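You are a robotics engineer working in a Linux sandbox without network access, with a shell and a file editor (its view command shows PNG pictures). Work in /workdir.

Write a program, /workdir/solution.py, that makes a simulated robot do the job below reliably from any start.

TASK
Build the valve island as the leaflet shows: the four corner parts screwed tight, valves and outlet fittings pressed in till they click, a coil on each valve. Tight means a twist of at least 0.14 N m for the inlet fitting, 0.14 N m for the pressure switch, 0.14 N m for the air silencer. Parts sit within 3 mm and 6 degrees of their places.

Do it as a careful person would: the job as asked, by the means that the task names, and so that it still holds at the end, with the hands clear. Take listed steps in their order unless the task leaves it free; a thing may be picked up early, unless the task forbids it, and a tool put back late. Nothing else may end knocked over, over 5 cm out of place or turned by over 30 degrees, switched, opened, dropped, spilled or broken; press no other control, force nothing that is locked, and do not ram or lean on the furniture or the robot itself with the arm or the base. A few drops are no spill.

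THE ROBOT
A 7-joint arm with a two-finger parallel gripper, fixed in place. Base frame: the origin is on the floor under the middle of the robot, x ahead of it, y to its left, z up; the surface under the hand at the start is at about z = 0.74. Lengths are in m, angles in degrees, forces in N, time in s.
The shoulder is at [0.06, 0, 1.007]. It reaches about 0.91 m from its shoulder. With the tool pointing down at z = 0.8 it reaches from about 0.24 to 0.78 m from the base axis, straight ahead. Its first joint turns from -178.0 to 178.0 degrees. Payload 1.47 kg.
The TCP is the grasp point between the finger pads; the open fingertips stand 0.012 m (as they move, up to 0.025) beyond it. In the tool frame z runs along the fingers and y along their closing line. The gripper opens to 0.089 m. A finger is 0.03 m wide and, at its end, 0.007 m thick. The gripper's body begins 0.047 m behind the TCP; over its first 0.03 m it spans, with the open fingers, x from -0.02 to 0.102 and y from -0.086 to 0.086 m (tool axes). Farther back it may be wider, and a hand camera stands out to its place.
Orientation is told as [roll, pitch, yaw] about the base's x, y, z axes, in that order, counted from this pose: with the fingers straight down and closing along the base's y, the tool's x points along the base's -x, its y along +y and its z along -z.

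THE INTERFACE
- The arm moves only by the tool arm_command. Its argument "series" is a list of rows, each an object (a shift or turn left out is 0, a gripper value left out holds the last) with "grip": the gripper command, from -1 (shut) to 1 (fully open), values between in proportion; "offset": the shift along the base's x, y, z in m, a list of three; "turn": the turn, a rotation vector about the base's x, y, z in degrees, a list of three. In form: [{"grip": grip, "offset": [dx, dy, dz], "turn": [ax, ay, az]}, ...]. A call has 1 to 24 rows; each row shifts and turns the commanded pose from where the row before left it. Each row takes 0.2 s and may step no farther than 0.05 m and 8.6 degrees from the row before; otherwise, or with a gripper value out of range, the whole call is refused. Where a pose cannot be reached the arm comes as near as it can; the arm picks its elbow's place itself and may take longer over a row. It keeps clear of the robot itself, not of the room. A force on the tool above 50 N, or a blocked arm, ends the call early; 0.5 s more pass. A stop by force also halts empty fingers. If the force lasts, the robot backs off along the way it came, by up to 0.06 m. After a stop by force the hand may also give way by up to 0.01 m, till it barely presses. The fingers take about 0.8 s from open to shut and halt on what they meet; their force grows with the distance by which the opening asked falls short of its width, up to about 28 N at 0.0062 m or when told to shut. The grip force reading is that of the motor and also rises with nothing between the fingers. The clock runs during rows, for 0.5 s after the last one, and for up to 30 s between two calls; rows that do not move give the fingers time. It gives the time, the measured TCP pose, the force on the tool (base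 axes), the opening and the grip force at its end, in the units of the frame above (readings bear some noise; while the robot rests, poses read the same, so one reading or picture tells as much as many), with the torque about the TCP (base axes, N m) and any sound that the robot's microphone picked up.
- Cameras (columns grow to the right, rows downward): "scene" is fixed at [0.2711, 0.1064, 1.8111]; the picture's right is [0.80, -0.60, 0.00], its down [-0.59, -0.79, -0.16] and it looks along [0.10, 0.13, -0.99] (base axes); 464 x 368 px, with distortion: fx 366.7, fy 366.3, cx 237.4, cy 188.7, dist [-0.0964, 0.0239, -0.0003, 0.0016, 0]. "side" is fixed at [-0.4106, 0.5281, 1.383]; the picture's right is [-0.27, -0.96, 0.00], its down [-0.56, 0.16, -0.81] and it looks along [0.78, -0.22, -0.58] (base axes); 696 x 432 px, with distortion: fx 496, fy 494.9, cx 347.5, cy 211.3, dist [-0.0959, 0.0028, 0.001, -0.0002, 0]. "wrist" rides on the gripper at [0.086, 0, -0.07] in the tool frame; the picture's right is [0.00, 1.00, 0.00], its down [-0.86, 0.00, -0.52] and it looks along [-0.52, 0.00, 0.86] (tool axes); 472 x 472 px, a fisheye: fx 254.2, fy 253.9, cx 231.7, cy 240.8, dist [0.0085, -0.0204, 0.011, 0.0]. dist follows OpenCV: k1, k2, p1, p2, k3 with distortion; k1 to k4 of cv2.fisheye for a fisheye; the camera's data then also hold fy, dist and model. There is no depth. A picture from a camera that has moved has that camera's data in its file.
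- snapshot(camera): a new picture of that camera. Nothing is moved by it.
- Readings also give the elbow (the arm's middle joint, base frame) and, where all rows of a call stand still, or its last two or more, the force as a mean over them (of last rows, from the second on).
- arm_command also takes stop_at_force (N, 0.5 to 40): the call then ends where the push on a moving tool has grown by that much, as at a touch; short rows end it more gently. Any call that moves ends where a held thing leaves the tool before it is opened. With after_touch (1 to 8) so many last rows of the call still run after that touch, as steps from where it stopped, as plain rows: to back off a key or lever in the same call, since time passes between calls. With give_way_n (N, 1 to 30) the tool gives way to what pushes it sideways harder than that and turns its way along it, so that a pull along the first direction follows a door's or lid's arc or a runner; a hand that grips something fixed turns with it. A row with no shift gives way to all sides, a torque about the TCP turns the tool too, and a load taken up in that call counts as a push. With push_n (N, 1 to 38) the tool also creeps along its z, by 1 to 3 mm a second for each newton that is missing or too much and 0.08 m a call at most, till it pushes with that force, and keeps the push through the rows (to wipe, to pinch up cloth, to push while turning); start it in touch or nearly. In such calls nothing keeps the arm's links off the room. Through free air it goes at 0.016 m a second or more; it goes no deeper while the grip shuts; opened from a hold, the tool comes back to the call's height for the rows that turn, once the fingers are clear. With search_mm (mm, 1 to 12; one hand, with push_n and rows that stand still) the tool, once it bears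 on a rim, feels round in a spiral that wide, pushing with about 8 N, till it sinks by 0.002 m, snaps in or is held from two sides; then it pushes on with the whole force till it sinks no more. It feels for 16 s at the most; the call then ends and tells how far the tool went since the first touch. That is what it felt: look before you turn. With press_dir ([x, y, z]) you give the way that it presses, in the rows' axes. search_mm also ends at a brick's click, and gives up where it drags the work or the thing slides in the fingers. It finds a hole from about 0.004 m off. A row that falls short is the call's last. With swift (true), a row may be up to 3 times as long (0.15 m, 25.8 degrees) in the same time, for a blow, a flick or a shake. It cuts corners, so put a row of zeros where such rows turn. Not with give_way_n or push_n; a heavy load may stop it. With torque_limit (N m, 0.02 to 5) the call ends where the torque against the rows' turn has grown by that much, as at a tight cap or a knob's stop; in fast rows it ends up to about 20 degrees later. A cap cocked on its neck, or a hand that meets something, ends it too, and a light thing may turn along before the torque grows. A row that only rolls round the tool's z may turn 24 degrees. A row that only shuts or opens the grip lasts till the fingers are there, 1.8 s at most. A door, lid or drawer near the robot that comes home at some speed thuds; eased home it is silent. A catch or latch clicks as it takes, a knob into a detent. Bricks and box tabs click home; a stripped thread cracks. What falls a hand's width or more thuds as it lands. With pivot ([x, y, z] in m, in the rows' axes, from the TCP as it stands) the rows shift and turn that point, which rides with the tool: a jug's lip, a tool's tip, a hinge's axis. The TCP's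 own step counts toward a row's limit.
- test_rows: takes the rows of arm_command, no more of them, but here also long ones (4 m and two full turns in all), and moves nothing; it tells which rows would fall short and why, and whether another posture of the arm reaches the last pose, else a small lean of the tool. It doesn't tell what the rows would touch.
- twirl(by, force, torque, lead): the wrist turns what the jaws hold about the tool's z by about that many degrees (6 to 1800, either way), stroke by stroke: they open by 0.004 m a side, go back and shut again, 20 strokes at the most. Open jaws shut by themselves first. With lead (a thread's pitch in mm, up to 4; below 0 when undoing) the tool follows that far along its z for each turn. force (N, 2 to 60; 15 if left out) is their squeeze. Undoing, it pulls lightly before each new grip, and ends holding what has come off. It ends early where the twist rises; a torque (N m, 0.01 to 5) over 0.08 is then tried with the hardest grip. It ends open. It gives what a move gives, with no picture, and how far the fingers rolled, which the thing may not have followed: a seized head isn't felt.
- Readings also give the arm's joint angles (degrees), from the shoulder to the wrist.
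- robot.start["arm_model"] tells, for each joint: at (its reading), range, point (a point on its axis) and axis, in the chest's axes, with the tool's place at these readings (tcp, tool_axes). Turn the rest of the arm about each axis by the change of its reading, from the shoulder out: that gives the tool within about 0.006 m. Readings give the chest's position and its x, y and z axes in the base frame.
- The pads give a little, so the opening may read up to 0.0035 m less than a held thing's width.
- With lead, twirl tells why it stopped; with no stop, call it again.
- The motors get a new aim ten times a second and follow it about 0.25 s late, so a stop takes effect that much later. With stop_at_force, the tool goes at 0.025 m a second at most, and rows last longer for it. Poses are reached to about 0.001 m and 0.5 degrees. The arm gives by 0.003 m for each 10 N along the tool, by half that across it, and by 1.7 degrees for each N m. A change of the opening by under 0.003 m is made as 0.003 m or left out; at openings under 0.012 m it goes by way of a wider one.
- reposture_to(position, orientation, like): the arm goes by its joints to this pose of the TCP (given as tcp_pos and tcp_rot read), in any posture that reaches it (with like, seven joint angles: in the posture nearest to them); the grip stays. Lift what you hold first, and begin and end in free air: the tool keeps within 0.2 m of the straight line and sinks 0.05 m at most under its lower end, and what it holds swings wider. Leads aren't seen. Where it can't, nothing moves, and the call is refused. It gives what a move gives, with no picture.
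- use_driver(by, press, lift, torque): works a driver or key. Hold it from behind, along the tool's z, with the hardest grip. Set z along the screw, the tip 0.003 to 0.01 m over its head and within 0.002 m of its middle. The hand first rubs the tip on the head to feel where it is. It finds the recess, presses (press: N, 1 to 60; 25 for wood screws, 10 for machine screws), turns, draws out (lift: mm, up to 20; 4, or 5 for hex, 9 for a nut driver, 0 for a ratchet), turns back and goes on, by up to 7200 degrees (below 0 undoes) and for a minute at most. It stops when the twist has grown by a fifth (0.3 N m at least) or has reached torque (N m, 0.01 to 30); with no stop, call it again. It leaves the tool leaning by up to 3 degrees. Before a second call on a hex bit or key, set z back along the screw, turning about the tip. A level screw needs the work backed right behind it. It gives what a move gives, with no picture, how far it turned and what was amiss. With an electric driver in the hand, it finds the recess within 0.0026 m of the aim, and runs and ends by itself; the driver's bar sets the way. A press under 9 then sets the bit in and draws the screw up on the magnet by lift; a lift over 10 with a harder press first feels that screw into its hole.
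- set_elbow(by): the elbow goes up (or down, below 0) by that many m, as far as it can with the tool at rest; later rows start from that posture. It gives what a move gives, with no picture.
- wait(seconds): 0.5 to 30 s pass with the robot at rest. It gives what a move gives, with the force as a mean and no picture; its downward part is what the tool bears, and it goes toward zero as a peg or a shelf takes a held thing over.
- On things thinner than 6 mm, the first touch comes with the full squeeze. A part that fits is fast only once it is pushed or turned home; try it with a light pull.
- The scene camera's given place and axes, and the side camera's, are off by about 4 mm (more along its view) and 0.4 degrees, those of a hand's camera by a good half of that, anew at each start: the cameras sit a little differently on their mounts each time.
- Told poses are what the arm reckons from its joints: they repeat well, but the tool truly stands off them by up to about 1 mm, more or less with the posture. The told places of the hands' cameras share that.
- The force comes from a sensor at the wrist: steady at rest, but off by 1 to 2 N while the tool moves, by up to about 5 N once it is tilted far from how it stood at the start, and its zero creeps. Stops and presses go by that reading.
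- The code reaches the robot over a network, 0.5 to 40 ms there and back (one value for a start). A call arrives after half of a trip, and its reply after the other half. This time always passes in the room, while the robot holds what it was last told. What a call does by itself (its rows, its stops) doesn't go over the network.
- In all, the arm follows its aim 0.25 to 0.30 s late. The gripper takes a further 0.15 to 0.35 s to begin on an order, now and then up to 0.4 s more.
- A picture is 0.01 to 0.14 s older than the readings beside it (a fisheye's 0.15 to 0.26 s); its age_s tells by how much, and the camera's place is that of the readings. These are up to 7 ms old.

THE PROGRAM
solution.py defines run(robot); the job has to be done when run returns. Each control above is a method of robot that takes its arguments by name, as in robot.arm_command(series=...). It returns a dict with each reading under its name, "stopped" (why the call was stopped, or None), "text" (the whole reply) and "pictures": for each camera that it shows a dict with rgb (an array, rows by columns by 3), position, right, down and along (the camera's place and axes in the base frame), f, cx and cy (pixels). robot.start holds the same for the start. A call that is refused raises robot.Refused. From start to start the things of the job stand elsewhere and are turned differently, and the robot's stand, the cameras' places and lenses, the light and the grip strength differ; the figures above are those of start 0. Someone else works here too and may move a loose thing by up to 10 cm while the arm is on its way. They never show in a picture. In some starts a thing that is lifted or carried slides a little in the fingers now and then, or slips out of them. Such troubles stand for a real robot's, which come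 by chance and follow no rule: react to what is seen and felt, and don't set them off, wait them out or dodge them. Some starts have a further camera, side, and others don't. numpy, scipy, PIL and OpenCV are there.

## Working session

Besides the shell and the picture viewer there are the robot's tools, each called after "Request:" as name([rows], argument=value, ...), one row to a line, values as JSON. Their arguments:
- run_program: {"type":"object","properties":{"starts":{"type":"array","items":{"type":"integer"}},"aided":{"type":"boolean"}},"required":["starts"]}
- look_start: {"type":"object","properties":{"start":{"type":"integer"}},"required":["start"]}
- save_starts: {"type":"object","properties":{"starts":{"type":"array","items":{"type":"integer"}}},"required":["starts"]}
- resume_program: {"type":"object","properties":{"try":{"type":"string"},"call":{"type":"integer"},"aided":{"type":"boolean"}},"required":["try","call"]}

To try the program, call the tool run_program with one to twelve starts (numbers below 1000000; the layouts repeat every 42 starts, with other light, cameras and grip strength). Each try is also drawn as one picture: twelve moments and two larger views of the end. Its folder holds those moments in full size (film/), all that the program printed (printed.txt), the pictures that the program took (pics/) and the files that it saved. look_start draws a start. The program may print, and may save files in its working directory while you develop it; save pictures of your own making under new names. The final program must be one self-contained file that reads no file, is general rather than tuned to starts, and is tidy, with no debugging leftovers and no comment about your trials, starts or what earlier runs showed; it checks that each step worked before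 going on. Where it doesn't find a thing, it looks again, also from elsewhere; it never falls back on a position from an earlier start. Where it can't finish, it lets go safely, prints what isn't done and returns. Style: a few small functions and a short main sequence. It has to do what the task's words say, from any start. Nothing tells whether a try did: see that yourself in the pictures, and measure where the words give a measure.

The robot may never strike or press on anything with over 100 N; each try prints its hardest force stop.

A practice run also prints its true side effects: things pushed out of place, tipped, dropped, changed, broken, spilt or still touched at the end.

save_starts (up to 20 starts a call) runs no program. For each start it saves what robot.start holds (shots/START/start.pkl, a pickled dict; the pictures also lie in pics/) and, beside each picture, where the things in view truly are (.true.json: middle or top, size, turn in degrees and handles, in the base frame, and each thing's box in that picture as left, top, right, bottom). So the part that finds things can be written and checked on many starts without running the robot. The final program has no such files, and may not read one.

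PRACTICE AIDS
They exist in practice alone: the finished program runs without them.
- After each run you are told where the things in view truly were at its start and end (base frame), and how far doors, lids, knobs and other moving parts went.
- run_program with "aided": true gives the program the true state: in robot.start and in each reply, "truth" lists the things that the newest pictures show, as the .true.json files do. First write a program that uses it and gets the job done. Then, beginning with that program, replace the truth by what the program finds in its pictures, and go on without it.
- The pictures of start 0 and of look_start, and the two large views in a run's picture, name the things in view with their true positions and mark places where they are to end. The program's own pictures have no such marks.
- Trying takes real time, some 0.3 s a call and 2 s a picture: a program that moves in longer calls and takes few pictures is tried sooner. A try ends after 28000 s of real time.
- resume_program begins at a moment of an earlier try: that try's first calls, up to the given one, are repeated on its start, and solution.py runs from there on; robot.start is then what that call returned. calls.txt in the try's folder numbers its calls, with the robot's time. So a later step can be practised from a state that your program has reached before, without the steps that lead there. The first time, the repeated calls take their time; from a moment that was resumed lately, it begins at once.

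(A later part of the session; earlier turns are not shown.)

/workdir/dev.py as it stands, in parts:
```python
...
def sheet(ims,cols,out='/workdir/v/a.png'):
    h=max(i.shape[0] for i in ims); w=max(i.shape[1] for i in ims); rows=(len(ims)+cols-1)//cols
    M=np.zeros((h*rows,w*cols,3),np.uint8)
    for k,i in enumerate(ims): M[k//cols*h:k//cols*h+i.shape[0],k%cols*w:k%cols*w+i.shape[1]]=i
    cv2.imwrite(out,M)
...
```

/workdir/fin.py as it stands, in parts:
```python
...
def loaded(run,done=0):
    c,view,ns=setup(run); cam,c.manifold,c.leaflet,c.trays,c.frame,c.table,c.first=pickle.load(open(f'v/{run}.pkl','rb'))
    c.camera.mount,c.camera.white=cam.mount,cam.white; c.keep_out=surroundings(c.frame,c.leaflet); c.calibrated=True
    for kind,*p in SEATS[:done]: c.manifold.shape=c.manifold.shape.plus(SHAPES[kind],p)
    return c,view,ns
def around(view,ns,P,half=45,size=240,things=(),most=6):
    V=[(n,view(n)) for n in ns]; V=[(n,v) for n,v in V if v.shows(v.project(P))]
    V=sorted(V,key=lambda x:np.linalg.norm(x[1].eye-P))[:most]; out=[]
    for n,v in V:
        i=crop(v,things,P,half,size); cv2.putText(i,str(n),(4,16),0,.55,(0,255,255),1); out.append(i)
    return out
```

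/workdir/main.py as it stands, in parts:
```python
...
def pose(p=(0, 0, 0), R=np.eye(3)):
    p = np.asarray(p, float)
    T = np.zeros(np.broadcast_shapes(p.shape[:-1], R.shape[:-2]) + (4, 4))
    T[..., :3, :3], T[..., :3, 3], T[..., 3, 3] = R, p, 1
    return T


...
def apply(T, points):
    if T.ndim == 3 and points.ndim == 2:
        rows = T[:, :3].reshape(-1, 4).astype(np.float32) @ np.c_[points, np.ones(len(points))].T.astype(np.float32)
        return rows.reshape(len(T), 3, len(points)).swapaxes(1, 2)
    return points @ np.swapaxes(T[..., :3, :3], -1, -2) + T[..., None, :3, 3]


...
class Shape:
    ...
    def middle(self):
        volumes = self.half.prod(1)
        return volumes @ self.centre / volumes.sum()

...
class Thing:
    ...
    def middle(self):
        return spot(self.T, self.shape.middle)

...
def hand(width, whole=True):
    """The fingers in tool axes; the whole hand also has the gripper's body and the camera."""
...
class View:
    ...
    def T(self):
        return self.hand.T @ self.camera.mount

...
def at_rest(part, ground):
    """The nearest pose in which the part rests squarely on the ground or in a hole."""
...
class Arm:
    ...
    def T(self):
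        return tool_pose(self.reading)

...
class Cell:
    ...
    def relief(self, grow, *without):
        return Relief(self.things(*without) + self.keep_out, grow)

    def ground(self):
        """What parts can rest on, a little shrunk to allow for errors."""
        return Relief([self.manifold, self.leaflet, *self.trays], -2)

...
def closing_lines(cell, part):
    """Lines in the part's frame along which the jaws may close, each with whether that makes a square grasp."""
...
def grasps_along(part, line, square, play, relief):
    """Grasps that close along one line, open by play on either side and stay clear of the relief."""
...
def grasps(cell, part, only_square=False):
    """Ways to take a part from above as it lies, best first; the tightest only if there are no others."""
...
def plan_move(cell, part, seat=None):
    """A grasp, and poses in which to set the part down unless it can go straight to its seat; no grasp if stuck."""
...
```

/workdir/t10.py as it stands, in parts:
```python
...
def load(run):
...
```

```bash
cd /workdir && cat src/g_job.py
```

```text
# ---------------------------------------------------------------- taking and setting down


def lower(cell, goal, force, step=12):
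    """Moves straight to a tool pose unless something is met; gives how far short of it the tool ended."""
    arm = cell.arm
    way, twist = (goal - arm.aim)[:3, 3], twist_between(arm.aim, goal)
    n = int(max(np.linalg.norm(way) / step, np.linalg.norm(twist) / 4)) + 1
    shares = np.arange(1, n + 1)[:, None] / n
    stopped = arm.follow(nudged(arm.aim, shares * np.r_[way, twist]), rest=2, stop_at_force=force)
    return np.linalg.norm((goal - arm.T)[:3, 3]) if stopped else 0


def find_again(cell, part, views):
    """Updates a part's pose from fresh views and gives how far it is from where it was thought to be."""
    backdrops, ground = [cell.backdrop(view, part) for view in views], cell.ground()
    others = [other for other in cell.parts if other is not part]
    found = find_parts([part.kind], backdrops, ground, cell.table, others,
                       lambda p: p.is_near([part.middle], 15) + p.is_near([part.middle], 140))
    options = [Thing(part.kind, part.T), *found]
    merits = [refine(option, views, backdrops[0].things, ground) + quality_of(option, backdrops) for option in options]
    log("  merits", np.round(merits, 2), [round(quality_of(o, backdrops), 2) for o in options])  #DEV
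    if max(merits) < 0.45:
        raise Trouble(f"the {part.kind} is not where it was")
    seen = options[0 if merits[0] > 0.9 * merits[-1] else -1]
    try_tipping(seen, views, backdrops[0].things, ground)
    T, before = seen.T, apply(part.T, part.shape.hull)
    if part.family == "coil" and T[:3, 2] @ part.T[:3, 2] < 0 and abs(T[2, 2]) < 0.8:
        T = T @ pose(22 * Z, about(X, 180))
    if part.family != "valve":
        T[:3, :3] = swing(part.T[:3, 2], T[:3, 2]) @ part.T[:3, :3]
    part.T = T
    moved = np.linalg.norm(apply(T, part.shape.hull) - before, axis=1).max()
    log("  seen", part.kind, part.T[:3, 3].round(1), "up", round(T[2, 2], 3), "moved", round(moved, 1))  #DEV
    return moved


def take(cell, part, grasp):
    """Looks at the part from close by and grasps it. Gives False if it lies otherwise than was planned for."""
    arm, goal = cell.arm, part.T @ grasp.T
    polar = to_polar(goal)
    cell.doubted.append(part.middle)
    views = [cell.look(part.middle, 150, polar[0] + polar[3], grasp.opening)]
    cell.go([backed_off(goal, 45)], grasp.opening)
    views.append(cell.snap())
    moved = find_again(cell, part, views)
    cell.doubted.pop()
    crowded = cell.relief(2, part).gap(apply(part.T @ grasp.T, hand(round(grasp.opening)).hull)) < 0
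    if moved > (1.5 if crowded else 4):
        log("  replan", crowded)  #DEV
        return False
    level = (part.T @ grasp.T)[2, 3]
    fit(part, views, cell.things(part), (1, 1, 0.6, 0.3, 0.3, 2), (1.5, 1.5))
    goal = part.T @ grasp.T
    goal[2, 3] = (goal[2, 3] + level) / 2
    arm.settle()
    lower(cell, backed_off(goal, 35), 6)
    short = lower(cell, goal, 6)
    cell.failed.append(goal)
    if short > 3:
        raise Trouble("the fingers met something beside the part")
    if short:
        arm.follow([backed_off(arm.aim, 0.7)])
    arm.grip(0)
    arm.follow([], rest=2)
    log("  grip", round(arm.width, 1), "for", round(grasp.width, 1), "short", round(short, 1), "F", arm.force)  #DEV
    if arm.width < 5 or (grasp.square and abs(arm.width - grasp.width) > 4.5):
        arm.grip(grasp.opening)
        raise Trouble(f"the {part.kind} was not grasped as planned")
    cell.failed.pop()
    held = np.linalg.inv(arm.T) @ part.T
    log("  held off", (held - np.linalg.inv(grasp.T))[:3, 3].round(2))  #DEV
    if grasp.square:
        held[:3, :3] = swing(held[:3, :3] @ grasp.T[:3, 1], Y) @ held[:3, :3]
        held[1, 3] = np.linalg.inv(grasp.T)[1, 3]
    cell.held, cell.taken_from = Thing(part.kind, held), ([part.T], grasp)
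    cell.parts.remove(part)
    cell.last_seen, _ = seen_in_hand(cell, cell.snap(), held)
    return True


def lift(cell, distance=30):
    if lower(cell, backed_off(cell.arm.aim, distance), 25, 20) > 3:
        raise Trouble("the hand is held back")


def is_caught(cell, rise):
    """Lifts the held part gently; gives whether something holds it back."""
    return lower(cell, pose(rise * Z) @ cell.arm.aim, 5, 1) > 0


def let_go(cell, opening):
    """Opens the jaws and rises; what they held counts as a loose part again."""
    part = Thing(cell.held.kind, cell.arm.T @ cell.held.T)
    cell.parts.append(part)
    cell.held = None
    cell.arm.grip(opening)
    cell.arm.follow([], rest=2)
    lift(cell, 45)
    return part


def seen_in_hand(cell, view, T):
    """The held part in tool axes as a view shows it, having perhaps slid and swung from T, and how well that fits."""
    tool = view.hand.T
    part = Thing(cell.held.kind, tool @ T)
    quality = fit(part, [view], [cell.table, *cell.things()], SLIPPING, (6, 3, 1.5, 1.5), axes=tool[:3, :3])
    return Thing(part.kind, np.linalg.inv(tool) @ part.T), quality


def look_in_hand(cell, view):
    """Follows the held part if it has slid in the jaws since it was last seen."""
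    before = cell.last_seen
    options = [seen_in_hand(cell, view, pose(drop * Z) @ before.T) for drop in range(0, 25, 4)]
    now, quality = max(options, key=lambda option: option[1])
    log("  in hand", round(quality, 2), "slid", (now.middle - before.middle).round(1))  #DEV
    if quality > np.clip(options[0][1] + 0.1, 0.33, 0.43) and not now.is_near([before.middle], 1.5):
        log("  SLID")  #DEV
        cell.held.T, cell.last_seen = now.T @ np.linalg.inv(before.T) @ cell.held.T, now


def set_down(cell, places, grasp):
    """Carries the held part to the first of some poses that can be reached, feels for the ground and lets go."""
    T = places[cell.go([backed_off(T @ np.linalg.inv(cell.held.T), 28) for T in places[:40]])]
    if grasp.square:
        look_in_hand(cell, cell.snap())
    goal = T @ np.linalg.inv(cell.held.T)
    cell.arm.settle()
    if not lower(cell, pose(4 * Z) @ goal, 4):
        lower(cell, pose(-12 * Z) @ cell.arm.aim, 3, 0.8)
    log("  set down", (cell.arm.T - goal)[:3, 3].round(1), "F", cell.arm.force)  #DEV
    part = let_go(cell, grasp.opening)
    part.T = at_rest(part, cell.ground())
    return part


# ---------------------------------------------------------------- mounting

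# In the leaflet's order: the kind of part and the place of its lower end in the manifold's frame.
SEATS = [
    ("silencer", -113, 40, -SUNK), ("silencer", 113, 40, -SUNK),
    ("inlet", -113, -40, -SUNK), ("switch", 113, -40, -SUNK),
    *[("orange fitting", x, 52, -SUNK) for x in STATIONS],
    *[(f"{colour} valve", x, 0, -SUNK) for colour, x in zip(("green", "white", "green", "red"), STATIONS)],
    *[("coil", x, 12, 33.5) for x in STATIONS],
    *[("blue fitting", x, -52, -SUNK) for x in STATIONS],
]

# By family: the height over its seat at which a part first touches and below which it is in, the push and the twist.
ENTRY = {"fitting": (8, 5, 5, 5), "valve": (9, 7.3, 11, 0.5), "coil": (26.5, 14, 5, 5)}
THREAD_ENTRY = (9, 8, 5, 5)


def locate_manifold(cell, views):
    """Fits the manifold to its rings in close views."""
    manifold = cell.manifold
    before, manifold.T = manifold.T, pose(manifold.T[:3, 3] * [1, 1, 0] + (TABLE + 27) * Z, manifold.T[:3, :3])
    load = [Thing("hand", view.hand.T @ cell.held.T, cell.held.shape) for view in views[-1:] if cell.held]
    quality = fit(manifold, views, cell.things(manifold) + load, (3, 3, 0.7, 0, 0, 1.5), (5, 2, 1.5, 1.5), RING_PIECES)
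    log("  manifold", round(quality, 2), (manifold.T - before)[:3, 3].round(2), "yaw", round(np.degrees((manifold.T[:3, :3] @ before[:3, :3].T)[1, 0]), 2))  #DEV
    if quality < 0.4:
        manifold.T = before
        raise Trouble("the manifold is not where it was")


def off_seat(cell, T, seat):
    return (T - cell.manifold.T @ seat)[:3, 3]


def height(cell, seat):
    """How far the held part stands above its seat."""
    return off_seat(cell, cell.arm.T @ cell.held.T, seat)[2]


def is_at(cell, part, seat):
    """Whether a part stands upright in or on a seat."""
    return part.T[2, 2] > 0.98 and np.hypot(*off_seat(cell, part.T, seat)[:2]) < 3.5


def state(cell, seat):  #DEV
    R = cell.arm.T[:3, :3]  #DEV
    return f"h {height(cell, seat):.2f} off {(R.T @ (cell.arm.T @ cell.held.T - cell.manifold.T @ seat)[:3, 3])[:2].round(2)} F {(R.T @ cell.arm.force).round(1)} {cell.arm.heard}"  #DEV
def enter(cell, seat):
    """Brings the held part over its seat and lets it slide into the mouth."""
    arm, (touch, inside, force, twist) = cell.arm, ENTRY.get(cell.held.family, THREAD_ENTRY)

    def above(h):
        return pose(h * Z) @ cell.manifold.T @ seat @ np.linalg.inv(cell.held.T)

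    polar = to_polar(above(0))
    locate_manifold(cell, [cell.look(spot(cell.manifold.T, seat[:3, 3] * [0.7, 0.7, 0]), 165, polar[0] + polar[3])])
    cell.go([above(touch + 25)])
    lower(cell, above(touch + 5), 4)
    for offset in (0, 0), (0, 0), (-1.8, 0), (1.8, 0), (0, 1.5), (0, -1.5), (-3.6, 0), (3.6, 0):
        view = cell.snap()
        locate_manifold(cell, [view])
        look_in_hand(cell, view)
        arm.settle()
        lower(cell, above(touch + 2) @ pose([*offset, 0]), 4)
        log("  over", offset, state(cell, seat))  #DEV
        arm.push(force, twist)
        log("  pushed", state(cell, seat))  #DEV
        if inside - 1 < height(cell, seat) < touch - 1:
            arm.push(force + 3, twist)
            log("  again", state(cell, seat))  #DEV
        if -5 < height(cell, seat) < inside:
            return
        arm.push(1)
        if is_caught(cell, max(3, touch + 7 - height(cell, seat))):
            log("  caught", state(cell, seat))  #DEV
            return
        arm.aim = arm.T
    raise Trouble(f"the {cell.held.kind} did not go in")


def press_home(cell):
    """Presses ever harder till the part clicks; gives whether it did."""
    for force in (24, 31, 38):
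        cell.arm.push(force)
        log("  press", force, state(cell, cell.seat))  #DEV
        if cell.arm.heard:
            break
    cell.arm.push(2)
    return "snap" in cell.arm.heard or "click" in cell.arm.heard


def screw_tight(cell):
    """Turns the part on till the twist is well over the 0.14 N m asked for."""
    for _ in range(4):
        stopped = cell.arm.call("twirl", by=1800, force=20, torque=0.2, lead=2.0)
        log("  twirl", state(cell, cell.seat), cell.arm.reading["joint angles"][6], cell.arm.reading["text"].split("chest axes")[1].split("\n")[1:])  #DEV
        if "torque" in stopped:
            return
    raise Trouble(f"the {cell.held.kind} did not come tight")


def check_seated(cell, part, seat):
    """Looks whether a part that has been let go sits in its seat, if need be from a second place."""
    for view in (cell.snap, lambda: cell.look(spot(cell.manifold.T, seat[:3, 3] * [0.4, -0.6, 0]), 170)):
        views = [view()]
        locate_manifold(cell, views)
        part.T = cell.manifold.T @ seat
        quality = fit(part, views, [cell.table, *cell.things(part)], (0.3, 0.3, 4, 0.5, 0.5, 0.5), (5, 2, 1.5))
        log("  seated", round(quality, 2), off_seat(cell, part.T, seat).round(2))  #DEV
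        if quality > 0.25 and abs(off_seat(cell, part.T, seat)[2]) < 3.3:
            return
    raise Trouble(f"the {part.kind} is not seated")


def fetch(cell, kind, seat):
    """Grasps a part of a kind by its top, first standing it up on a tray or clearing its neighbours where need be."""
    cleared = []
    for _ in range(14):
        parts = [part for part in cell.parts if part.kind == kind]
        parts.sort(key=lambda part: (not is_at(cell, part, seat), -round(part.T[2, 2], 1)))
        if not parts:
            raise Trouble(f"no {kind} was found")
        distances = {other: min(np.linalg.norm(other.middle - part.middle) for part in parts)
                     for other in cell.parts if other not in parts + cleared}
        for part in parts + [other for other in sorted(distances, key=distances.get) if distances[other] < 75]:
            grasp, places = plan_move(cell, part, seat if part in parts else None)
            if grasp:
                break
        else:
            raise Trouble(f"no {kind} lies where the fingers can take it")
        log(" plan", part.kind, part.middle.round(), "up", round(part.T[2, 2], 2), "cost", round(grasp.cost, 2), grasp.square, round(grasp.opening), to_polar(part.T @ grasp.T).round(), "->", places and to_polar(places[0] @ grasp.T).round())  #DEV
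        if take(cell, part, grasp):
            if not places:
                return part, grasp
            lift(cell)
            moved = set_down(cell, places, grasp)
            cleared += [moved] if moved.kind != kind else []
    raise Trouble(f"no {kind} could be stood up")


def mount(cell, kind, at):
    """Mounts a part of a kind at a place of the manifold."""
    seat = pose(at)
    part, grasp = fetch(cell, kind, seat)
    cell.arm.heard = ""
    fast = is_at(cell, part, seat) and is_caught(cell, 9)
    if not fast:
        lift(cell)
        seat = seat_poses(cell, part, grasp, seat)[0]
        enter(cell, seat)
    cell.taken_from = None
    cell.seat = seat  #DEV
    if part.family in ("valve", "fitting"):
        if not (press_home(cell) or fast):
            raise Trouble(f"the {kind} did not click")
    elif part.family == "coil":
        cell.arm.push(8)
        log("  coil", state(cell, seat))  #DEV
    else:
        circle = apply(cell.arm.T @ pose(-6 * -Z, about(Z, np.arange(0, 360, 10))), hand(34).hull)  #DEV
        log("  circle", [g for g in (-2, 0, 3, 6, 10, 20) if Relief([cell.leaflet], g).gap(circle).min() > 0][-1:])  #DEV
        screw_tight(cell)
    part = let_go(cell, grasp.width + 7)
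    check_seated(cell, part, seat)
    cell.parts.remove(part)
    cell.manifold.shape = cell.manifold.shape.plus(part.shape, at)


# ---------------------------------------------------------------- the job


def free_hand(cell):
    """Puts back what the hand still holds, or else sets it down where it is; opens the hand and lifts it clear."""
    arm = cell.arm
    for step in (lambda: lift(cell, 15), lambda: set_down(cell, *cell.taken_from),
                 lambda: lower(cell, pose(-150 * Z) @ arm.aim, 3, 4)):
        with suppress(Trouble, cell.robot.Refused):
            if cell.held and cell.taken_from and arm.width > 5:
                step()
    if cell.held:
        cell.held = None
        arm.grip(arm.width + 8)
    lower(cell, backed_off(arm.aim, max(0, 870 - arm.aim[2, 3])), 25, 20)


def look_round(cell, wanted):
    """Finds the furniture and the wanted parts."""
    arm = cell.arm
    if cell.calibrated:
        views = find_furniture(cell, to_polar(cell.manifold.T)[0])
    else:
        azimuth = work_azimuth(cell.robot.snapshot(camera="scene")["pictures"]["scene"])
        arm.shift(Z * max(0, 1070 - arm.T[2, 3]))
        arm.repost(from_polar([azimuth, 410, 1090, 90, 0, 0]))
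        views = find_furniture(cell, azimuth)
        calibrate(cell, views)
    survey(cell, wanted, views)


def build(cell, left):
    """Mounts the parts one by one, striking them off the list; after a mishap it looks round anew and tries again."""
    mishaps, known = 0, False
    known = bool(cell.parts)  #DEV
    while left and mishaps < 8:
        try:
            if not known:
                free_hand(cell)
                look_round(cell, [kind for kind, *_ in left])
            cell.robot.save(cell, left)  #DEV
            log("MOUNT", left[0])  #DEV
            mount(cell, left[0][0], left[0][1:])
            left.pop(0)
            mishaps, known = 0, True
        except Exception as trouble:
            if not isinstance(trouble, Trouble): log("CRASH", __import__("traceback").format_exc())  #DEV
            print(f"Looking round again: {trouble}.")
            log("TROUBLE", trouble)  #DEV
            mishaps, known = mishaps + 1, False


def run(robot):
    """Builds the valve island, takes the hand clear and says what, if anything, is left undone."""
    cell, left = Cell(robot), list(SEATS)
    build(cell, left)
    with suppress(Trouble, robot.Refused):
        free_hand(cell)
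        cell.arm.shift(Z * max(0, 950 - cell.arm.aim[2, 3]))
    print("Not done: " + ", ".join(kind for kind, *_ in left) if left else "The valve island is built.")
```

```bash
cd /workdir && cat src/e_world.py && sed -n 1,285p src/a_geo.py
```

```text
# ---------------------------------------------------------------- looking round


def work_azimuth(data):
    """Roughly where the coloured parts lie, from the fixed camera's picture."""
    rgb = data["rgb"] + 10.0
    tint = np.log(rgb / np.median(rgb.reshape(-1, 3), 0))
    tint -= tint.mean(2, keepdims=True)
    v, u = np.nonzero((np.ptp(tint, axis=2) > 0.6) & ((tint[..., 0] > 0) | (np.abs(tint[..., 1] - tint[..., 2]) > 0.3)))
    rays = np.c_[(u - data["cx"]) / data["f"], (v - data["cy"]) / data["f"], 1 + 0 * u]
    rays, eye = rays @ np.array([data["right"], data["down"], data["along"]]), np.array(data["position"]) * 1000
    x, y, _ = (eye + rays * (TABLE - eye[2]) / rays[:, 2:] - AXIS).T
    azimuths = np.degrees(np.arctan2(y, x))[np.abs(np.hypot(x, y) - 535) < 315]
    if len(azimuths) < 20:
        raise Trouble("no parts show in the fixed camera's picture")
    return np.mean(np.percentile(azimuths, [10, 90])) + 10


class Cell:
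    """The robot and what it knows of the things on the table."""

    def __init__(self, robot):
        self.robot, self.arm, self.camera = robot, Arm(robot), Camera(robot.start)
        self.parts, self.trays, self.keep_out, self.failed, self.doubted = [], [], [], [], []
        self.manifold = self.leaflet = self.table = self.frame = self.held = self.taken_from = self.last_seen = None
        self.calibrated, self.surveys = False, 0

    def things(self, *without):
        things = [self.manifold, self.leaflet, *self.trays, *self.parts]
        return [thing for thing in things if thing and thing not in without]

    def relief(self, grow, *without):
        return Relief(self.things(*without) + self.keep_out, grow)

    def ground(self):
        """What parts can rest on, a little shrunk to allow for errors."""
        return Relief([self.manifold, self.leaflet, *self.trays], -2)

    def backdrop(self, view, *without):
        return Backdrop(view, [self.table, *self.things(*without), *self.keep_out])

    def snap(self):
        return View(self.camera, self.arm.reading, self.robot.snapshot(camera="wrist")["pictures"]["wrist"]["rgb"])

    def outline(self, width=None):
        """Points round the hand and what it holds, in tool axes."""
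        points = hand(round(width or self.arm.width)).hull[::3]
        return np.vstack([points, apply(self.held.T, self.held.shape.hull)]) if self.held else points

    def go(self, goals, width=None):
        """Moves to the first of the goals that can be reached; gives its number."""
        relief, points = self.relief(9), self.outline(max(width or 0, self.arm.width))
        for k, goal in enumerate(goals):
            poses = self.arm.route(self.arm.aim, goal, relief, points)
            if poses is not None:
                stopped = self.arm.follow(poses, width, rest=2)
                if stopped:
                    raise Trouble(f"the arm stopped on its way: {stopped}")
                self.arm.raise_elbow()
                return k
        raise Trouble("no free way")

    def look(self, point, distance, yaw=None, width=None):
        """A picture of a point from above, with the tool's yaw near the given or the present one."""
        azimuth, wanted = to_polar(pose(point))[0], to_polar(self.arm.aim)[3]
        wanted = wanted if yaw is None else (yaw - azimuth) % 360
        yaws, leans, extras = grid(np.r_[wanted, np.arange(40, 321, 20)], [0, 15, 30], [0, 25, 50, 100]).T
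        lean = about(about(Z, azimuth) @ -Y, leans)
        R = lean @ about(Z, azimuth + yaws) @ FINGERS_DOWN
        goals = pose(point + lean @ Z * (distance + extras)[:, None] - R @ self.camera.mount[:3, 3], R)
        cost = np.abs(yaws - wanted) / 90 + leans / 10 + extras / 30 + self.arm.kinematics.solve(goals)[1]
        cost[self.relief(9).gap(apply(goals, self.outline(width))) < 8] = np.inf
        self.go(goals[np.argsort(cost)[:min(12, np.isfinite(cost).sum())]], width)
        return self.snap()


def overview(cell, azimuth):
    """A picture from high over the table's front."""
    cell.go([from_polar([azimuth, 410, 1090, 90, 0, 0])], OPEN)
    return cell.snap()


def tray_white(trays, views):
    points = np.vstack([apply(tray.T, grid(spread(110, 20), spread(120, 20), [0])) for tray in trays])
    pixels = [view.project(points) for view in views]
    samples = [view.sample(p[view.shows(p)]) * view.camera.white for view, p in zip(views, pixels)]
    return np.median(np.vstack(samples), 0)


def surroundings(frame, leaflet):
    """Blocks round the bin, the partition and the leaflet's stand."""
    stand = Shape(*[("table", z, z + 20, (214, 156 - z * 0.577), 0, 150) for z in range(40, 240, 20)], step=50)
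    return [Thing("aside", frame, Shape(("table", TABLE, 870, (100, 150), -250, 270), step=50)),
            Thing("aside", frame, Shape(("table", TABLE, 1300, (50, 300), -300, -100), step=50)),
            Thing("aside", leaflet.T @ pose(R=about(X, -60)) @ pose(-4 * Z), stand)]


def search_manifold(cell, guess):
    """Looks from an azimuth and to its sides till the manifold shows in the middle. Gives it and that view."""
    shape = cell.manifold.shape if cell.manifold else SHAPES["manifold"]
    azimuths = list(guess + np.array([0, 20, -20, 40, -40]))
    for _ in range(6):
        azimuth = azimuths.pop(0) if azimuths else guess
        view = overview(cell, azimuth)
        frame = pose(from_polar([azimuth, 460, 0, 0, 0, 0])[:3, 3], about(Z, azimuth - 90))
        manifold, score = find_manifold(view, frame, shape)
        if score > 0.2 and abs(to_polar(manifold.T)[0] - azimuth) > 12:
            azimuths.insert(0, to_polar(manifold.T)[0])
        elif score > 0.45:
            return manifold, view
    raise Trouble("the manifold was not found")


def find_furniture(cell, guess):
    """Finds the manifold, the leaflet, the trays and the table, searching from an azimuth. Gives the views taken."""
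    manifold, view = search_manifold(cell, guess)
    azimuth = to_polar(manifold.T)[0]
    views = [view] + [overview(cell, azimuth + offset) for offset in (-40, -15, 15, 40)]
    frame = pose(manifold.T[:3, 3] * [1, 1, 0], about(Z, azimuth - 90))
    yaws, span = np.arange(-44, 45, 4), np.arange(-210, 211, 14)
    leaflet = find_slab("leaflet", views, frame, span, np.arange(40, 310, 14), yaws, [manifold])
    trays = [find_slab("tray", views, frame, side * np.arange(170, 450, 14), span, yaws, [manifold, leaflet])
             for side in (-1, 1)]
    left, right = (tray.T[:3, 3] for tray in trays)
    cell.manifold, cell.leaflet, cell.trays = manifold, leaflet, trays
    cell.frame = pose(left * [1, 1, 0], swing(X, unit(right - left)))
    cell.camera.white = tray_white(trays, views)
    cell.table, cell.keep_out = find_table(views, cell.frame), surroundings(cell.frame, leaflet)
    return views


def calibrate(cell, views):
    """Corrects the camera's told pose on the manifold's rings, seen in the given views and from three sides."""
    manifold, azimuth = cell.manifold, to_polar(cell.manifold.T)[0]
    yaws = azimuth + np.array([60, 180, 300])
    close = [cell.look(manifold.T[:3, 3] - about(Z, yaw) @ X * 15, 180, yaw) for yaw in yaws]
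    for match, reaches in ((match_rings, (40, 10, 5)), (match_edges, (2, 1.5, 1.5))):
        fit(manifold, views + close, [], SLIDING, reaches, RING_PIECES, camera=cell.camera, match=match)
    quality = fit(manifold, close, [], SLIDING, (1.5,), RING_PIECES)
    log("calibrated", round(quality, 2))  #DEV
    if quality < 0.6:
        raise Trouble("the camera could not be calibrated")
    cell.calibrated = True


def survey(cell, wanted, views):
    """Looks over the trays and the table round them, from other places each time, and finds the wanted parts."""
    aside, ahead, twist = [(0, 0, 0), (-50, 25, 25), (50, -25, -25)][cell.surveys % 3]
    cell.surveys += 1
    yaw = np.degrees(np.arctan2(*cell.frame[1::-1, 1])) + 180 + twist
    left, right = (tray.T[:3, 3] for tray in cell.trays)
    places = [(left, 150), (left, -50), (0.65 * left + 0.35 * right, -50), (0.65 * left + 0.35 * right, 110),
              (0.35 * left + 0.65 * right, 110), (0.35 * left + 0.65 * right, -50), (right, -50), (right, 170)]
    close = [cell.look(point + cell.frame[:3, :2] @ [aside, back + ahead], 250, yaw, OPEN) for point, back in places]
    cell.parts, freedom = [], (3, 3, 0, 0, 0, 1)
    options = [Thing("manifold", T, cell.manifold.shape) for T in by_stations(cell.manifold)]
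    scores = [fit(option, views + close, [cell.leaflet], freedom, (3, 1.5), RING_PIECES) for option in options]
    log("  stations", np.round(scores, 2))  #DEV
    cell.manifold = options[np.argmax(scores)]
    for tray in cell.trays:
        fit(tray, views + close, cell.things(tray), freedom, (3, 1.5))
    backdrops = [cell.backdrop(view) for view in close]
    cell.parts = find_parts(wanted, backdrops, cell.ground(), cell.table, [],
                            trust=lambda part: 0.5 if part.is_near(cell.doubted, 20) else 1)
    log("survey", len(cell.parts), "of", len(wanted), "; ".join(f"{p.kind} {p.middle.round().astype(int).tolist()} {p.T[2, 2]:.2f} q{p.quality:.2f} e{max(p.info):.2f}" for p in cell.parts if p.T[2, 2] < 0.99 or p.quality < 0.45 or max(p.info) < 0.45))  #DEV
"""Builds the valve island. Lengths are in mm, angles in degrees, poses are 4 x 4 matrices in the base frame.

The wrist camera finds the manifold, the trays and the loose parts by fitting simple solid models to their colours and
edges. The parts are then mounted in the leaflet's order. Each is looked at from close by, stood up on a tray if it has
fallen over, led into its seat by feel, screwed or pressed home and checked in a picture. After any mishap the hand
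puts down what it holds, and the robot looks round anew.
"""
from collections import namedtuple
from contextlib import suppress
from functools import cached_property, lru_cache
from itertools import product

import cv2
import numpy as np
from scipy.ndimage import map_coordinates
from scipy.spatial.transform import Rotation
from scipy.stats import siegelslopes

def log(*a): pass  #DEV

# ---------------------------------------------------------------- geometry

X, Y, Z = np.eye(3)
FINGERS_DOWN = np.diag([-1.0, 1.0, -1.0])


def unit(v):
    return v / (np.linalg.norm(v, axis=-1, keepdims=True) + 1e-12)


def turn(vector):
    """Rotation matrices from rotation vectors in degrees."""
    vector = np.asarray(vector, float)
    flat = Rotation.from_rotvec(vector.reshape(-1, 3), degrees=True).as_matrix()
    return flat.reshape(vector.shape + (3,))


def about(axis, angle):
    return turn(np.multiply.outer(angle, axis))


def swing(a, b):
    """The shortest rotation that takes direction a to direction b."""
    axis = np.cross(a, b) + 1e-9 * np.cross(a, [0.6, 0.8, 0])
    angle = np.degrees(np.arccos(np.clip(np.sum(a * b, -1, keepdims=True), -1, 1)))
    return turn(axis / (np.linalg.norm(axis, axis=-1, keepdims=True) + 1e-30) * angle)


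def pose(p=(0, 0, 0), R=np.eye(3)):
    p = np.asarray(p, float)
    T = np.zeros(np.broadcast_shapes(p.shape[:-1], R.shape[:-2]) + (4, 4))
    T[..., :3, :3], T[..., :3, 3], T[..., 3, 3] = R, p, 1
    return T


def twist_between(a, b):
    """The rotation vectors that take the turn of poses a to that of poses b."""
    return Rotation.from_matrix(b[..., :3, :3] @ np.swapaxes(a[..., :3, :3], -1, -2)).as_rotvec(degrees=True)


def apply(T, points):
    if T.ndim == 3 and points.ndim == 2:
        rows = T[:, :3].reshape(-1, 4).astype(np.float32) @ np.c_[points, np.ones(len(points))].T.astype(np.float32)
        return rows.reshape(len(T), 3, len(points)).swapaxes(1, 2)
    return points @ np.swapaxes(T[..., :3, :3], -1, -2) + T[..., None, :3, 3]


def spot(T, point):
    return T[..., :3, :3] @ np.asarray(point, float) + T[..., :3, 3]


def grid(*axes):
    return np.stack(np.meshgrid(*axes, indexing="ij"), -1).reshape(-1, len(axes)).astype(float)


def spread(half, step):
    """Evenly spaced values that fill the range from -half to half."""
    n = max(1, round(2 * half / step))
    return ((np.arange(n) + 0.5) / n * 2 - 1) * half


def directions(n):
    z, angle = spread(1, 2 / n), np.arange(n) * 2.39996
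    return np.c_[np.sqrt(1 - z * z) * np.cos(angle), np.sqrt(1 - z * z) * np.sin(angle), z]


# ---------------------------------------------------------------- shapes

# Colours as fractions of a tray's white, then how widely their brightness and their hue vary.
COLOURS = {
    "table": (0.55, 0.585, 0.575, 0.26, 0.025),
    "white": (0.92, 0.92, 0.92, 0.18, 0.025),
    "plate": (0.85, 0.85, 0.88, 0.25, 0.03),
    "steel": (0.68, 0.67, 0.64, 0.5, 0.04),
    "shade": (0.54, 0.53, 0.5, 0.2, 0.03),
    "black": (0.25, 0.25, 0.25, 0.4, 0.05),
    "orange": (0.9, 0.48, 0.25, 0.25, 0.07),
    "blue": (0.26, 0.39, 0.7, 0.3, 0.07),
    "green": (0.27, 0.5, 0.3, 0.3, 0.06),
    "red": (0.72, 0.26, 0.24, 0.3, 0.06),
    "teal": (0.21, 0.5, 0.53, 0.3, 0.06),
    "purple": (0.48, 0.35, 0.63, 0.3, 0.05),
    "yellow": (0.93, 0.79, 0.28, 0.2, 0.08),
    "brass": (0.55, 0.42, 0.15, 0.35, 0.07),
    "bronze": (0.59, 0.49, 0.38, 0.35, 0.04),
    "copper": (0.56, 0.35, 0.19, 0.4, 0.07),
    "hand": (0.08, 0.08, 0.08, 0.4, 0.1),
}
NAMES = list(COLOURS)
NEUTRAL = _, WHITE, PLATE, STEEL, SHADE = list(range(5))
BLACK, HAND = NAMES.index("black"), NAMES.index("hand")
PALETTE, SHADING = np.hsplit(np.array(list(COLOURS.values())), [3])
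SIGHTS = directions(300)


class Shape:
    """Rods and blocks along z. A piece is (colour, z0, z1, radius or half sides[, x, y])."""

    def __init__(self, *pieces, step=2.0):
        self.pieces = pieces = [(*piece, 0, 0)[:6] for piece in pieces]
        self.step = step
        self.colour = np.array([NAMES.index(p[0]) for p in pieces])
        self.round = np.array([np.isscalar(p[3]) for p in pieces])
        self.centre = np.array([(x, y, (z0 + z1) / 2) for _, z0, z1, _, x, y in pieces], float)
        self.half = np.array([(*np.broadcast_to(size, 2), (z1 - z0) / 2) for _, z0, z1, size, _, _ in pieces], float)

    def __getstate__(self): return {k: v for k, v in self.__dict__.items() if k not in ("skin", "hull")}  #DEV
    def plus(self, other, at):
        """This shape with another one standing at a point of it."""
        dx, dy, dz = at
        moved = [(colour, z0 + dz, z1 + dz, size, x + dx, y + dy) for colour, z0, z1, size, x, y in other.pieces]
        return Shape(*self.pieces, *moved, step=self.step)

    @cached_property
    def middle(self):
        volumes = self.half.prod(1)
        return volumes @ self.centre / volumes.sum()

    def rim(self, k, step):
        """Points and outward normals round the cross-section of a piece."""
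        a, b, _ = self.half[k]
        if self.round[k]:
            normals = about(Z, spread(180, min(24, np.degrees(step / a)))) @ X
            return a * normals, normals
        ends, sides = grid(spread(a, step), [-b, b], [0]), grid([-a, a], spread(b, step), [0])
        return np.vstack([ends, sides]), np.vstack([np.sign(ends) * Y, np.sign(sides) * X])

    @cached_property
    def hull(self):
        """Points all over the outside, for collision checks."""
        found = []
        for k, (centre, (a, b, c)) in enumerate(zip(self.centre, self.half)):
            step = max(self.step, min(a, b, c) / 1.5)
            rim, heights = self.rim(k, step)[0], np.linspace(-c, c, int(2 * c / step) + 2)
            if not self.round[k]:
                rim = np.vstack([rim, grid([-a, a], [-b, b], [0])])
            found += [centre + rim + z * Z for z in heights] + [centre + rim / 2 + z * Z for z in (-c, c)]
        return np.vstack(found)

    @cached_property
    def skin(self):
        """For each of the SIGHTS: evenly spread points that show from there, their colours and the area of each."""
        middle, thing = (self.hull.min(0) + self.hull.max(0)) / 2, Thing("", np.eye(4), self)
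        radius, n = np.linalg.norm(self.hull - middle, axis=1).max(), np.arange(1500)
        disc = radius * np.sqrt(n / len(n))[:, None] * np.c_[np.cos(2.39996 * n), np.sin(2.39996 * n), 0 * n]
        points, colours, areas = [], [], []
        for sight in SIGHTS:
            eye = middle + 250 * sight
            rays = middle + disc @ swing(Z, sight).T - eye
            depth, piece, colour = cast([thing], eye, rays)
            hits = np.flatnonzero(piece >= 0)
            chosen = hits[np.argsort(colour[hits], kind="stable")][np.linspace(0, len(hits) - 1, 120).astype(int)]
            points.append(eye + rays[chosen] * depth[chosen, None])
            colours.append(colour[chosen])
            areas.append(np.pi * radius ** 2 * len(hits) / len(n) / len(chosen))
        return np.array(points), np.array(colours), np.array(areas)

    def lit(self, T, points, colour):
        """The colours of points on the shape at pose T: a white block is in shade except where it faces up."""
        if SHADE not in self.colour:
            return colour
        block = (self.colour == SHADE).argmax()
        normals = np.trunc((points - self.centre[block]) / self.half[block] * 1.001)
        return np.where((colour == SHADE) & (np.sum(normals * T[..., None, 2, :3], -1) > 0.5), WHITE, colour)

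    def edges(self, eye):
        """Points, tangents and piece numbers of all lines that may show as edges from the eye."""
        found = []
        for k, (centre, (a, b, c)) in enumerate(zip(self.centre, self.half)):
            points, normals = self.rim(k, self.step)
            found += [(centre + points + z * Z, np.cross(Z, normals), k) for z in ([c] if c < 0.5 else [-c, c])]
            if c >= 1:
                ray = eye - centre
                grazing = np.arccos(min(1, a / (np.hypot(*ray[:2]) + 1e-9)))
                angle = np.arctan2(ray[1], ray[0]) + np.array([-grazing, grazing])
                contour = a * np.c_[np.cos(angle), np.sin(angle), [0, 0]]
                corners = contour if self.round[k] else grid([-a, a], [-b, b], [0])
                points = (corners[:, None] + np.outer(spread(c, self.step), Z)).reshape(-1, 3)
                found.append((centre + points, 0 * points + Z, k))
        return (np.vstack([f[0] for f in found]), np.vstack([f[1] for f in found]),
                np.concatenate([np.full(len(f[0]), f[2]) for f in found]))


class Thing:
    def __init__(self, kind, T, shape=None):
        self.kind, self.T, self.shape = kind, T, shape or SHAPES[kind]
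        self.family = kind.split(" ")[-1]

    @property
    def middle(self):
        return spot(self.T, self.shape.middle)

    def is_near(self, points, distance):
        return any(np.linalg.norm(self.middle - point) < distance for point in points)


def cast(things, eye, rays):
    """Follows rays to the first piece they meet: gives distance (in ray lengths), piece number and colour."""
    R = np.concatenate([np.repeat(t.T[None, :3, :3], len(t.shape.half), 0) for t in things])
    centre = np.concatenate([apply(t.T, t.shape.centre) for t in things]) - eye
    half, rod, colour = (np.concatenate([getattr(t.shape, name) for t in things])
                         for name in ("half", "round", "colour"))
    middle = unit(rays.mean(0))
    cone = np.arccos(np.clip(unit(rays) @ middle, -1, 1)).max()
    size = np.linalg.norm(half, axis=1) / np.linalg.norm(centre, axis=1)
    aside = np.arccos(np.clip(unit(centre) @ middle, -1, 1))
    near = np.union1d(np.flatnonzero((aside < cone + np.arcsin(np.minimum(size, 1))) | (size > 1)), [0])
    o, d, half = -(centre[near, None] @ R[near]), rays @ R[near] + 1e-9, half[near, None]
    enter, leave = -o / d - np.abs(half / d), -o / d + np.abs(half / d)
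    a, b = d[..., 0] ** 2 + d[..., 1] ** 2, o[..., 0] * d[..., 0] + o[..., 1] * d[..., 1]
    square = b * b - a * (o[..., 0] ** 2 + o[..., 1] ** 2 - half[..., 0] ** 2)
    root = np.sign(square) * np.sqrt(np.abs(square))
    enter = np.maximum(enter[..., 2], np.where(rod[near, None], (-b - root) / a, enter[..., :2].max(-1)))
    leave = np.minimum(leave[..., 2], np.where(rod[near, None], (-b + root) / a, leave[..., :2].min(-1)))
    depth = np.where((enter < leave) & (enter > 0), enter, np.inf)
    first, depth = near[depth.argmin(0)], depth.min(0)
    return depth, np.where(depth < np.inf, first, -1), np.where(depth < np.inf, colour[first], 0)


def fitting(colour):
    return Shape(("steel", 0, 9, 5), ("steel", 9, 14, 7), (colour, 14, 29.3, 7))


def valve(colour):
    return Shape(("black", 0, 9, 3.5, 0, 12), ("black", 0, 9, 5, 0, -12), ("black", 9, 15.5, (11, 27)),
                 (colour, 15.5, 42.5, (11, 27)), ("steel", 42.5, 69, 4, 0, 12), ("yellow", 42.5, 43.4, 3, 0, -15),
                 step=2.5)


STATIONS = (-63, -21, 21, 63)
RINGS = [(colour, x, y) for colour, y in (("orange", 52), ("blue", -52)) for x in STATIONS]
SHAPES = {
    "silencer": Shape(("brass", 0, 9, 5), ("brass", 9, 17, 11.8), ("bronze", 17, 33, 10.6), ("bronze", 33, 49, 10.1)),
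    "inlet": Shape(("steel", 0, 9, 5), ("steel", 9, 27, 12), ("steel", 27, 34.3, 10.8), ("purple", 34.3, 38.5, 10.4)),
    "switch": Shape(("steel", 0, 9, 5), ("steel", 9, 20, 12), ("teal", 20, 52, 12)),
    "orange fitting": fitting("orange"), "blue fitting": fitting("blue"),
    "green valve": valve("green"), "white valve": valve("shade"), "red valve": valve("red"),
    "coil": Shape(("black", 0, 8.7, 11.2), ("copper", 8.7, 13.3, 11.2), ("black", 13.3, 22, 11.2)),
    "manifold": Shape(("plate", -27, 0, (135, 68)), *[(colour, 0, 0.02, 9.6, x, y) for colour, x, y in RINGS],
                      *[("plate", 0, 0.04, 7.8, x, y) for _, x, y in RINGS], step=8),
    "tray": Shape(("white", -16, 0, (130, 140)), step=10),
    "leaflet": Shape(("white", -3, 0, (210, 148.5), 0, 148.5), step=10),
}
TABLE = 740.0
RESTING = {"manifold": pose([0, 0, TABLE + 27]), "tray": pose([0, 0, TABLE + 16]),
           "leaflet": pose([0, 0, TABLE + 4], about(X, 60))}


def fingertip(width):
    """How far the fingertips stand beyond the TCP."""
    return np.sqrt(55.0 ** 2 - (width / 2 - 8.9) ** 2) - 30


@lru_cache(None)
def hand(width, whole=True):
    """The fingers in tool axes; the whole hand also has the gripper's body and the camera."""
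    tip, inner = fingertip(width), width / 2
    finger = [(tip - 40, tip, 15.3, 0, 7), (tip - 40, tip - 11, 9, 7, 13), (tip - 47, tip - 34, 16, 0, 22),
              (tip - 57, tip - 47, 18, -4, 38), (-70, tip - 57, 18, -inner, min(53, 88 - inner))]
    fingers = [("hand", z0, z1, (half, (y1 - y0) / 2), 0, side * (inner + (y0 + y1) / 2))
               for z0, z1, half, y0, y1 in finger for side in (-1, 1)]
    body = [("hand", -100, -47, (31, 55), 5, 0), ("hand", -150, -100, (42, 57)), ("hand", -250, -150, 52),
            ("hand", -120, -73, (19, 25), -43, 0), ("hand", -125, -75, (22, 10), 52, 0),
            ("hand", -90, -46, (21, 20), 86, 0)]
    return Shape(*fingers, *(body if whole else []), step=3)
```

```bash
cd /workdir && cat > t43.py <<'EOF'
from fin import *
run='035_start8411'
c,view,ns=loaded(run,1); ims=[]
for f in (187,214,241):
    c.parts=pickle.load(open(f'v/{run}_{f}.pkl','rb'))
    for p in c.parts:
        if p.kind=='silencer':
            print(f,p.middle.round(1),p.T[:3,2].round(2),p.T[:3,3].round(1))
            t=time.process_time()
            lines=closing_lines(c,p)
            for play,grow in ((6,3),(3,1),(2,0)):
                rel=c.relief(grow,p)
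                print(play,grow,[len(grasps_along(p,l,s,play,rel)) for l,s in lines])
            g=grasps(c,p); print(len(g),[ (round(x.cost,2),x.square) for x in g[:3]], time.process_time()-t)
            sel=[n for n in ns if n>=f][:8]
            ims+=around(view,sel,p.middle,70,300,[p,c.manifold,*c.trays],2)
print(c.manifold.T.round(2),[t.T[:3,3].round() for t in c.trays])
sheet(ims,3,'/workdir/v/a.png')
EOF
export OMP_NUM_THREADS=1 OPENBLAS_NUM_THREADS=1 MALLOC_MMAP_THRESHOLD_=1000000000 MALLOC_TRIM_THRESHOLD_=2000000000; python t43.py
```

```text
187 [337.7 592.4 760.3] [ 0.82  0.27 -0.5 ] [315.7 585.3 773.7]
6 3 [0, 0, 0, 0, 0, 0, 0, 0, 0, 0, 0, 0, 0, 0, 0, 0, 0, 0]
3 1 [0, 0, 0, 0, 0, 0, 0, 0, 0, 0, 0, 0, 0, 0, 0, 0, 0, 0]
2 0 [0, 0, 0, 0, 0, 0, 0, 0, 0, 0, 0, 0, 0, 2, 0, 0, 0, 0]
2 [(np.float64(1.92), False), (np.float64(1.92), False)] 6.805048835
214 [338.2 592.  760.9] [ 0.83  0.24 -0.5 ] [316.  585.6 774.2]
6 3 [0, 0, 0, 0, 0, 0, 0, 0, 0, 0, 0, 0, 0, 0, 0, 0, 0, 0]
3 1 [0, 0, 0, 0, 0, 0, 0, 0, 0, 0, 0, 0, 0, 2, 0, 0, 0, 0]
2 0 [0, 0, 0, 0, 0, 0, 0, 0, 0, 0, 0, 0, 0, 4, 0, 0, 0, 0]
2 [(np.float64(2.03), False), (np.float64(2.03), False)] 2.992484685999999
241 [338.2 591.7 760.9] [ 0.83  0.27 -0.49] [316.1 584.6 774.1]
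6 3 [0, 0, 0, 0, 0, 0, 0, 0, 0, 0, 0, 0, 6, 0, 0, 0, 0, 0]
3 1 [0, 0, 0, 0, 0, 0, 0, 0, 0, 0, 0, 0, 14, 3, 0, 0, 0, 0]
2 0 [0, 0, 0, 0, 0, 0, 0, 0, 0, 0, 0, 0, 16, 6, 0, 0, 0, 0]
23 [(np.float64(1.52), False), (np.float64(1.54), False), (np.float64(1.55), False)] 3.213064224
[[ 7.5000e-01  6.6000e-01  0.0000e+00  3.9807e+02]
 [-6.6000e-01  7.5000e-01  0.0000e+00  4.4173e+02]
 [ 0.0000e+00  0.0000e+00  1.0000e+00  7.6700e+02]
 [ 0.0000e+00  0.0000e+00  0.0000e+00  1.0000e+00]] [array([163., 612., 756.]), array([587., 188., 756.])]
```

View /workdir/v/a.png

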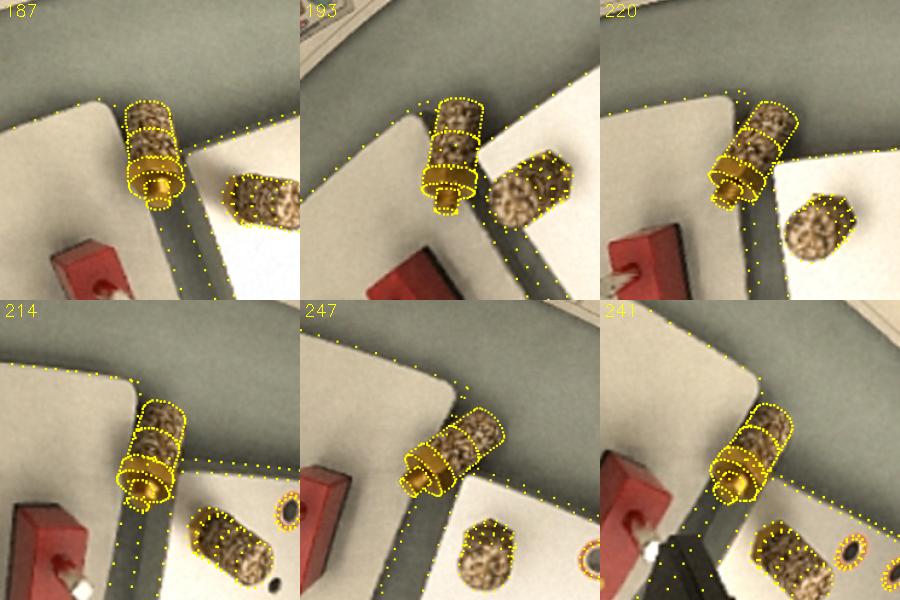

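```bash
cd /workdir && cat > t43.py <<'EOF'
from fin import *
run='035_start8411'
c,view,ns=loaded(run,1); ims=[]
for f in (187,214,241):
    c.parts=pickle.load(open(f'v/{run}_{f}.pkl','rb'))
    for p in c.parts:
        if p.kind=='silencer':
            g=grasps(c,p); rest=at_rest(p,c.ground())[:3,:3]
            for x in g[:4]:
                up=rest[2]
                room=(apply(x.T, hand(round(x.opening)).hull) @ up).min() - (p.shape.hull @ up).min()
                print(f,round(x.cost,2),round(x.width),round(x.opening),'y',x.T[:3,1].round(2),'z',(p.T@x.T)[:3,2].round(2),'room',round(room,1),'lean',np.degrees(np.arccos(-up@x.T[:3,2])).round())
            gr,pl=plan_move(c,p,pose((113,40,-9))); print(gr and gr.cost,len(pl))
EOF
export OMP_NUM_THREADS=1 OPENBLAS_NUM_THREADS=1 MALLOC_MMAP_THRESHOLD_=1000000000 MALLOC_TRIM_THRESHOLD_=2000000000; python t43.py; cat runs/035_start8411/printed.txt
```

```text
187 1.92 49 53 y [-0.32  0.44  0.84] z [-0.19  0.29 -0.94] room -8.5 lean 31.0
187 1.92 49 53 y [ 0.32 -0.44 -0.84] z [-0.19  0.29 -0.94] room -8.5 lean 31.0
None 0
214 2.03 49 55 y [-0.44  0.32  0.84] z [-0.18  0.29 -0.94] room -8.5 lean 31.0
214 2.03 49 55 y [ 0.44 -0.32 -0.84] z [-0.18  0.29 -0.94] room -8.5 lean 31.0
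None 0
241 1.52 50 62 y [-0.49 -0.09  0.87] z [-0. -0. -1.] room -8.3 lean 30.0
241 1.54 50 62 y [-0.49 -0.09  0.87] z [-0. -0. -1.] room -8.3 lean 30.0
241 1.55 50 62 y [-0.49 -0.09  0.87] z [-0. -0. -1.] room -8.3 lean 30.0
241 1.61 50 62 y [ 0.49  0.09 -0.87] z [-0. -0. -1.] room -8.3 lean 30.0
None 0
Looking round again: the silencer did not come tight.
Looking round again: no silencer lies where the fingers can take it.
Looking round again: no silencer lies where the fingers can take it.
Looking round again: no silencer lies where the fingers can take it.
Looking round again: no silencer lies where the fingers can take it.
Looking round again: no silencer lies where the fingers can take it.
Looking round again: no silencer lies where the fingers can take it.
Looking round again: no silencer lies where the fingers can take it.
Looking round again: no silencer lies where the fingers can take it.
Not done: silencer, inlet, switch, orange fitting, orange fitting, orange fitting, orange fitting, green valve, white valve, green valve, red valve, coil, coil, coil, coil, blue fitting, blue fitting, blue fitting, blue fitting
```

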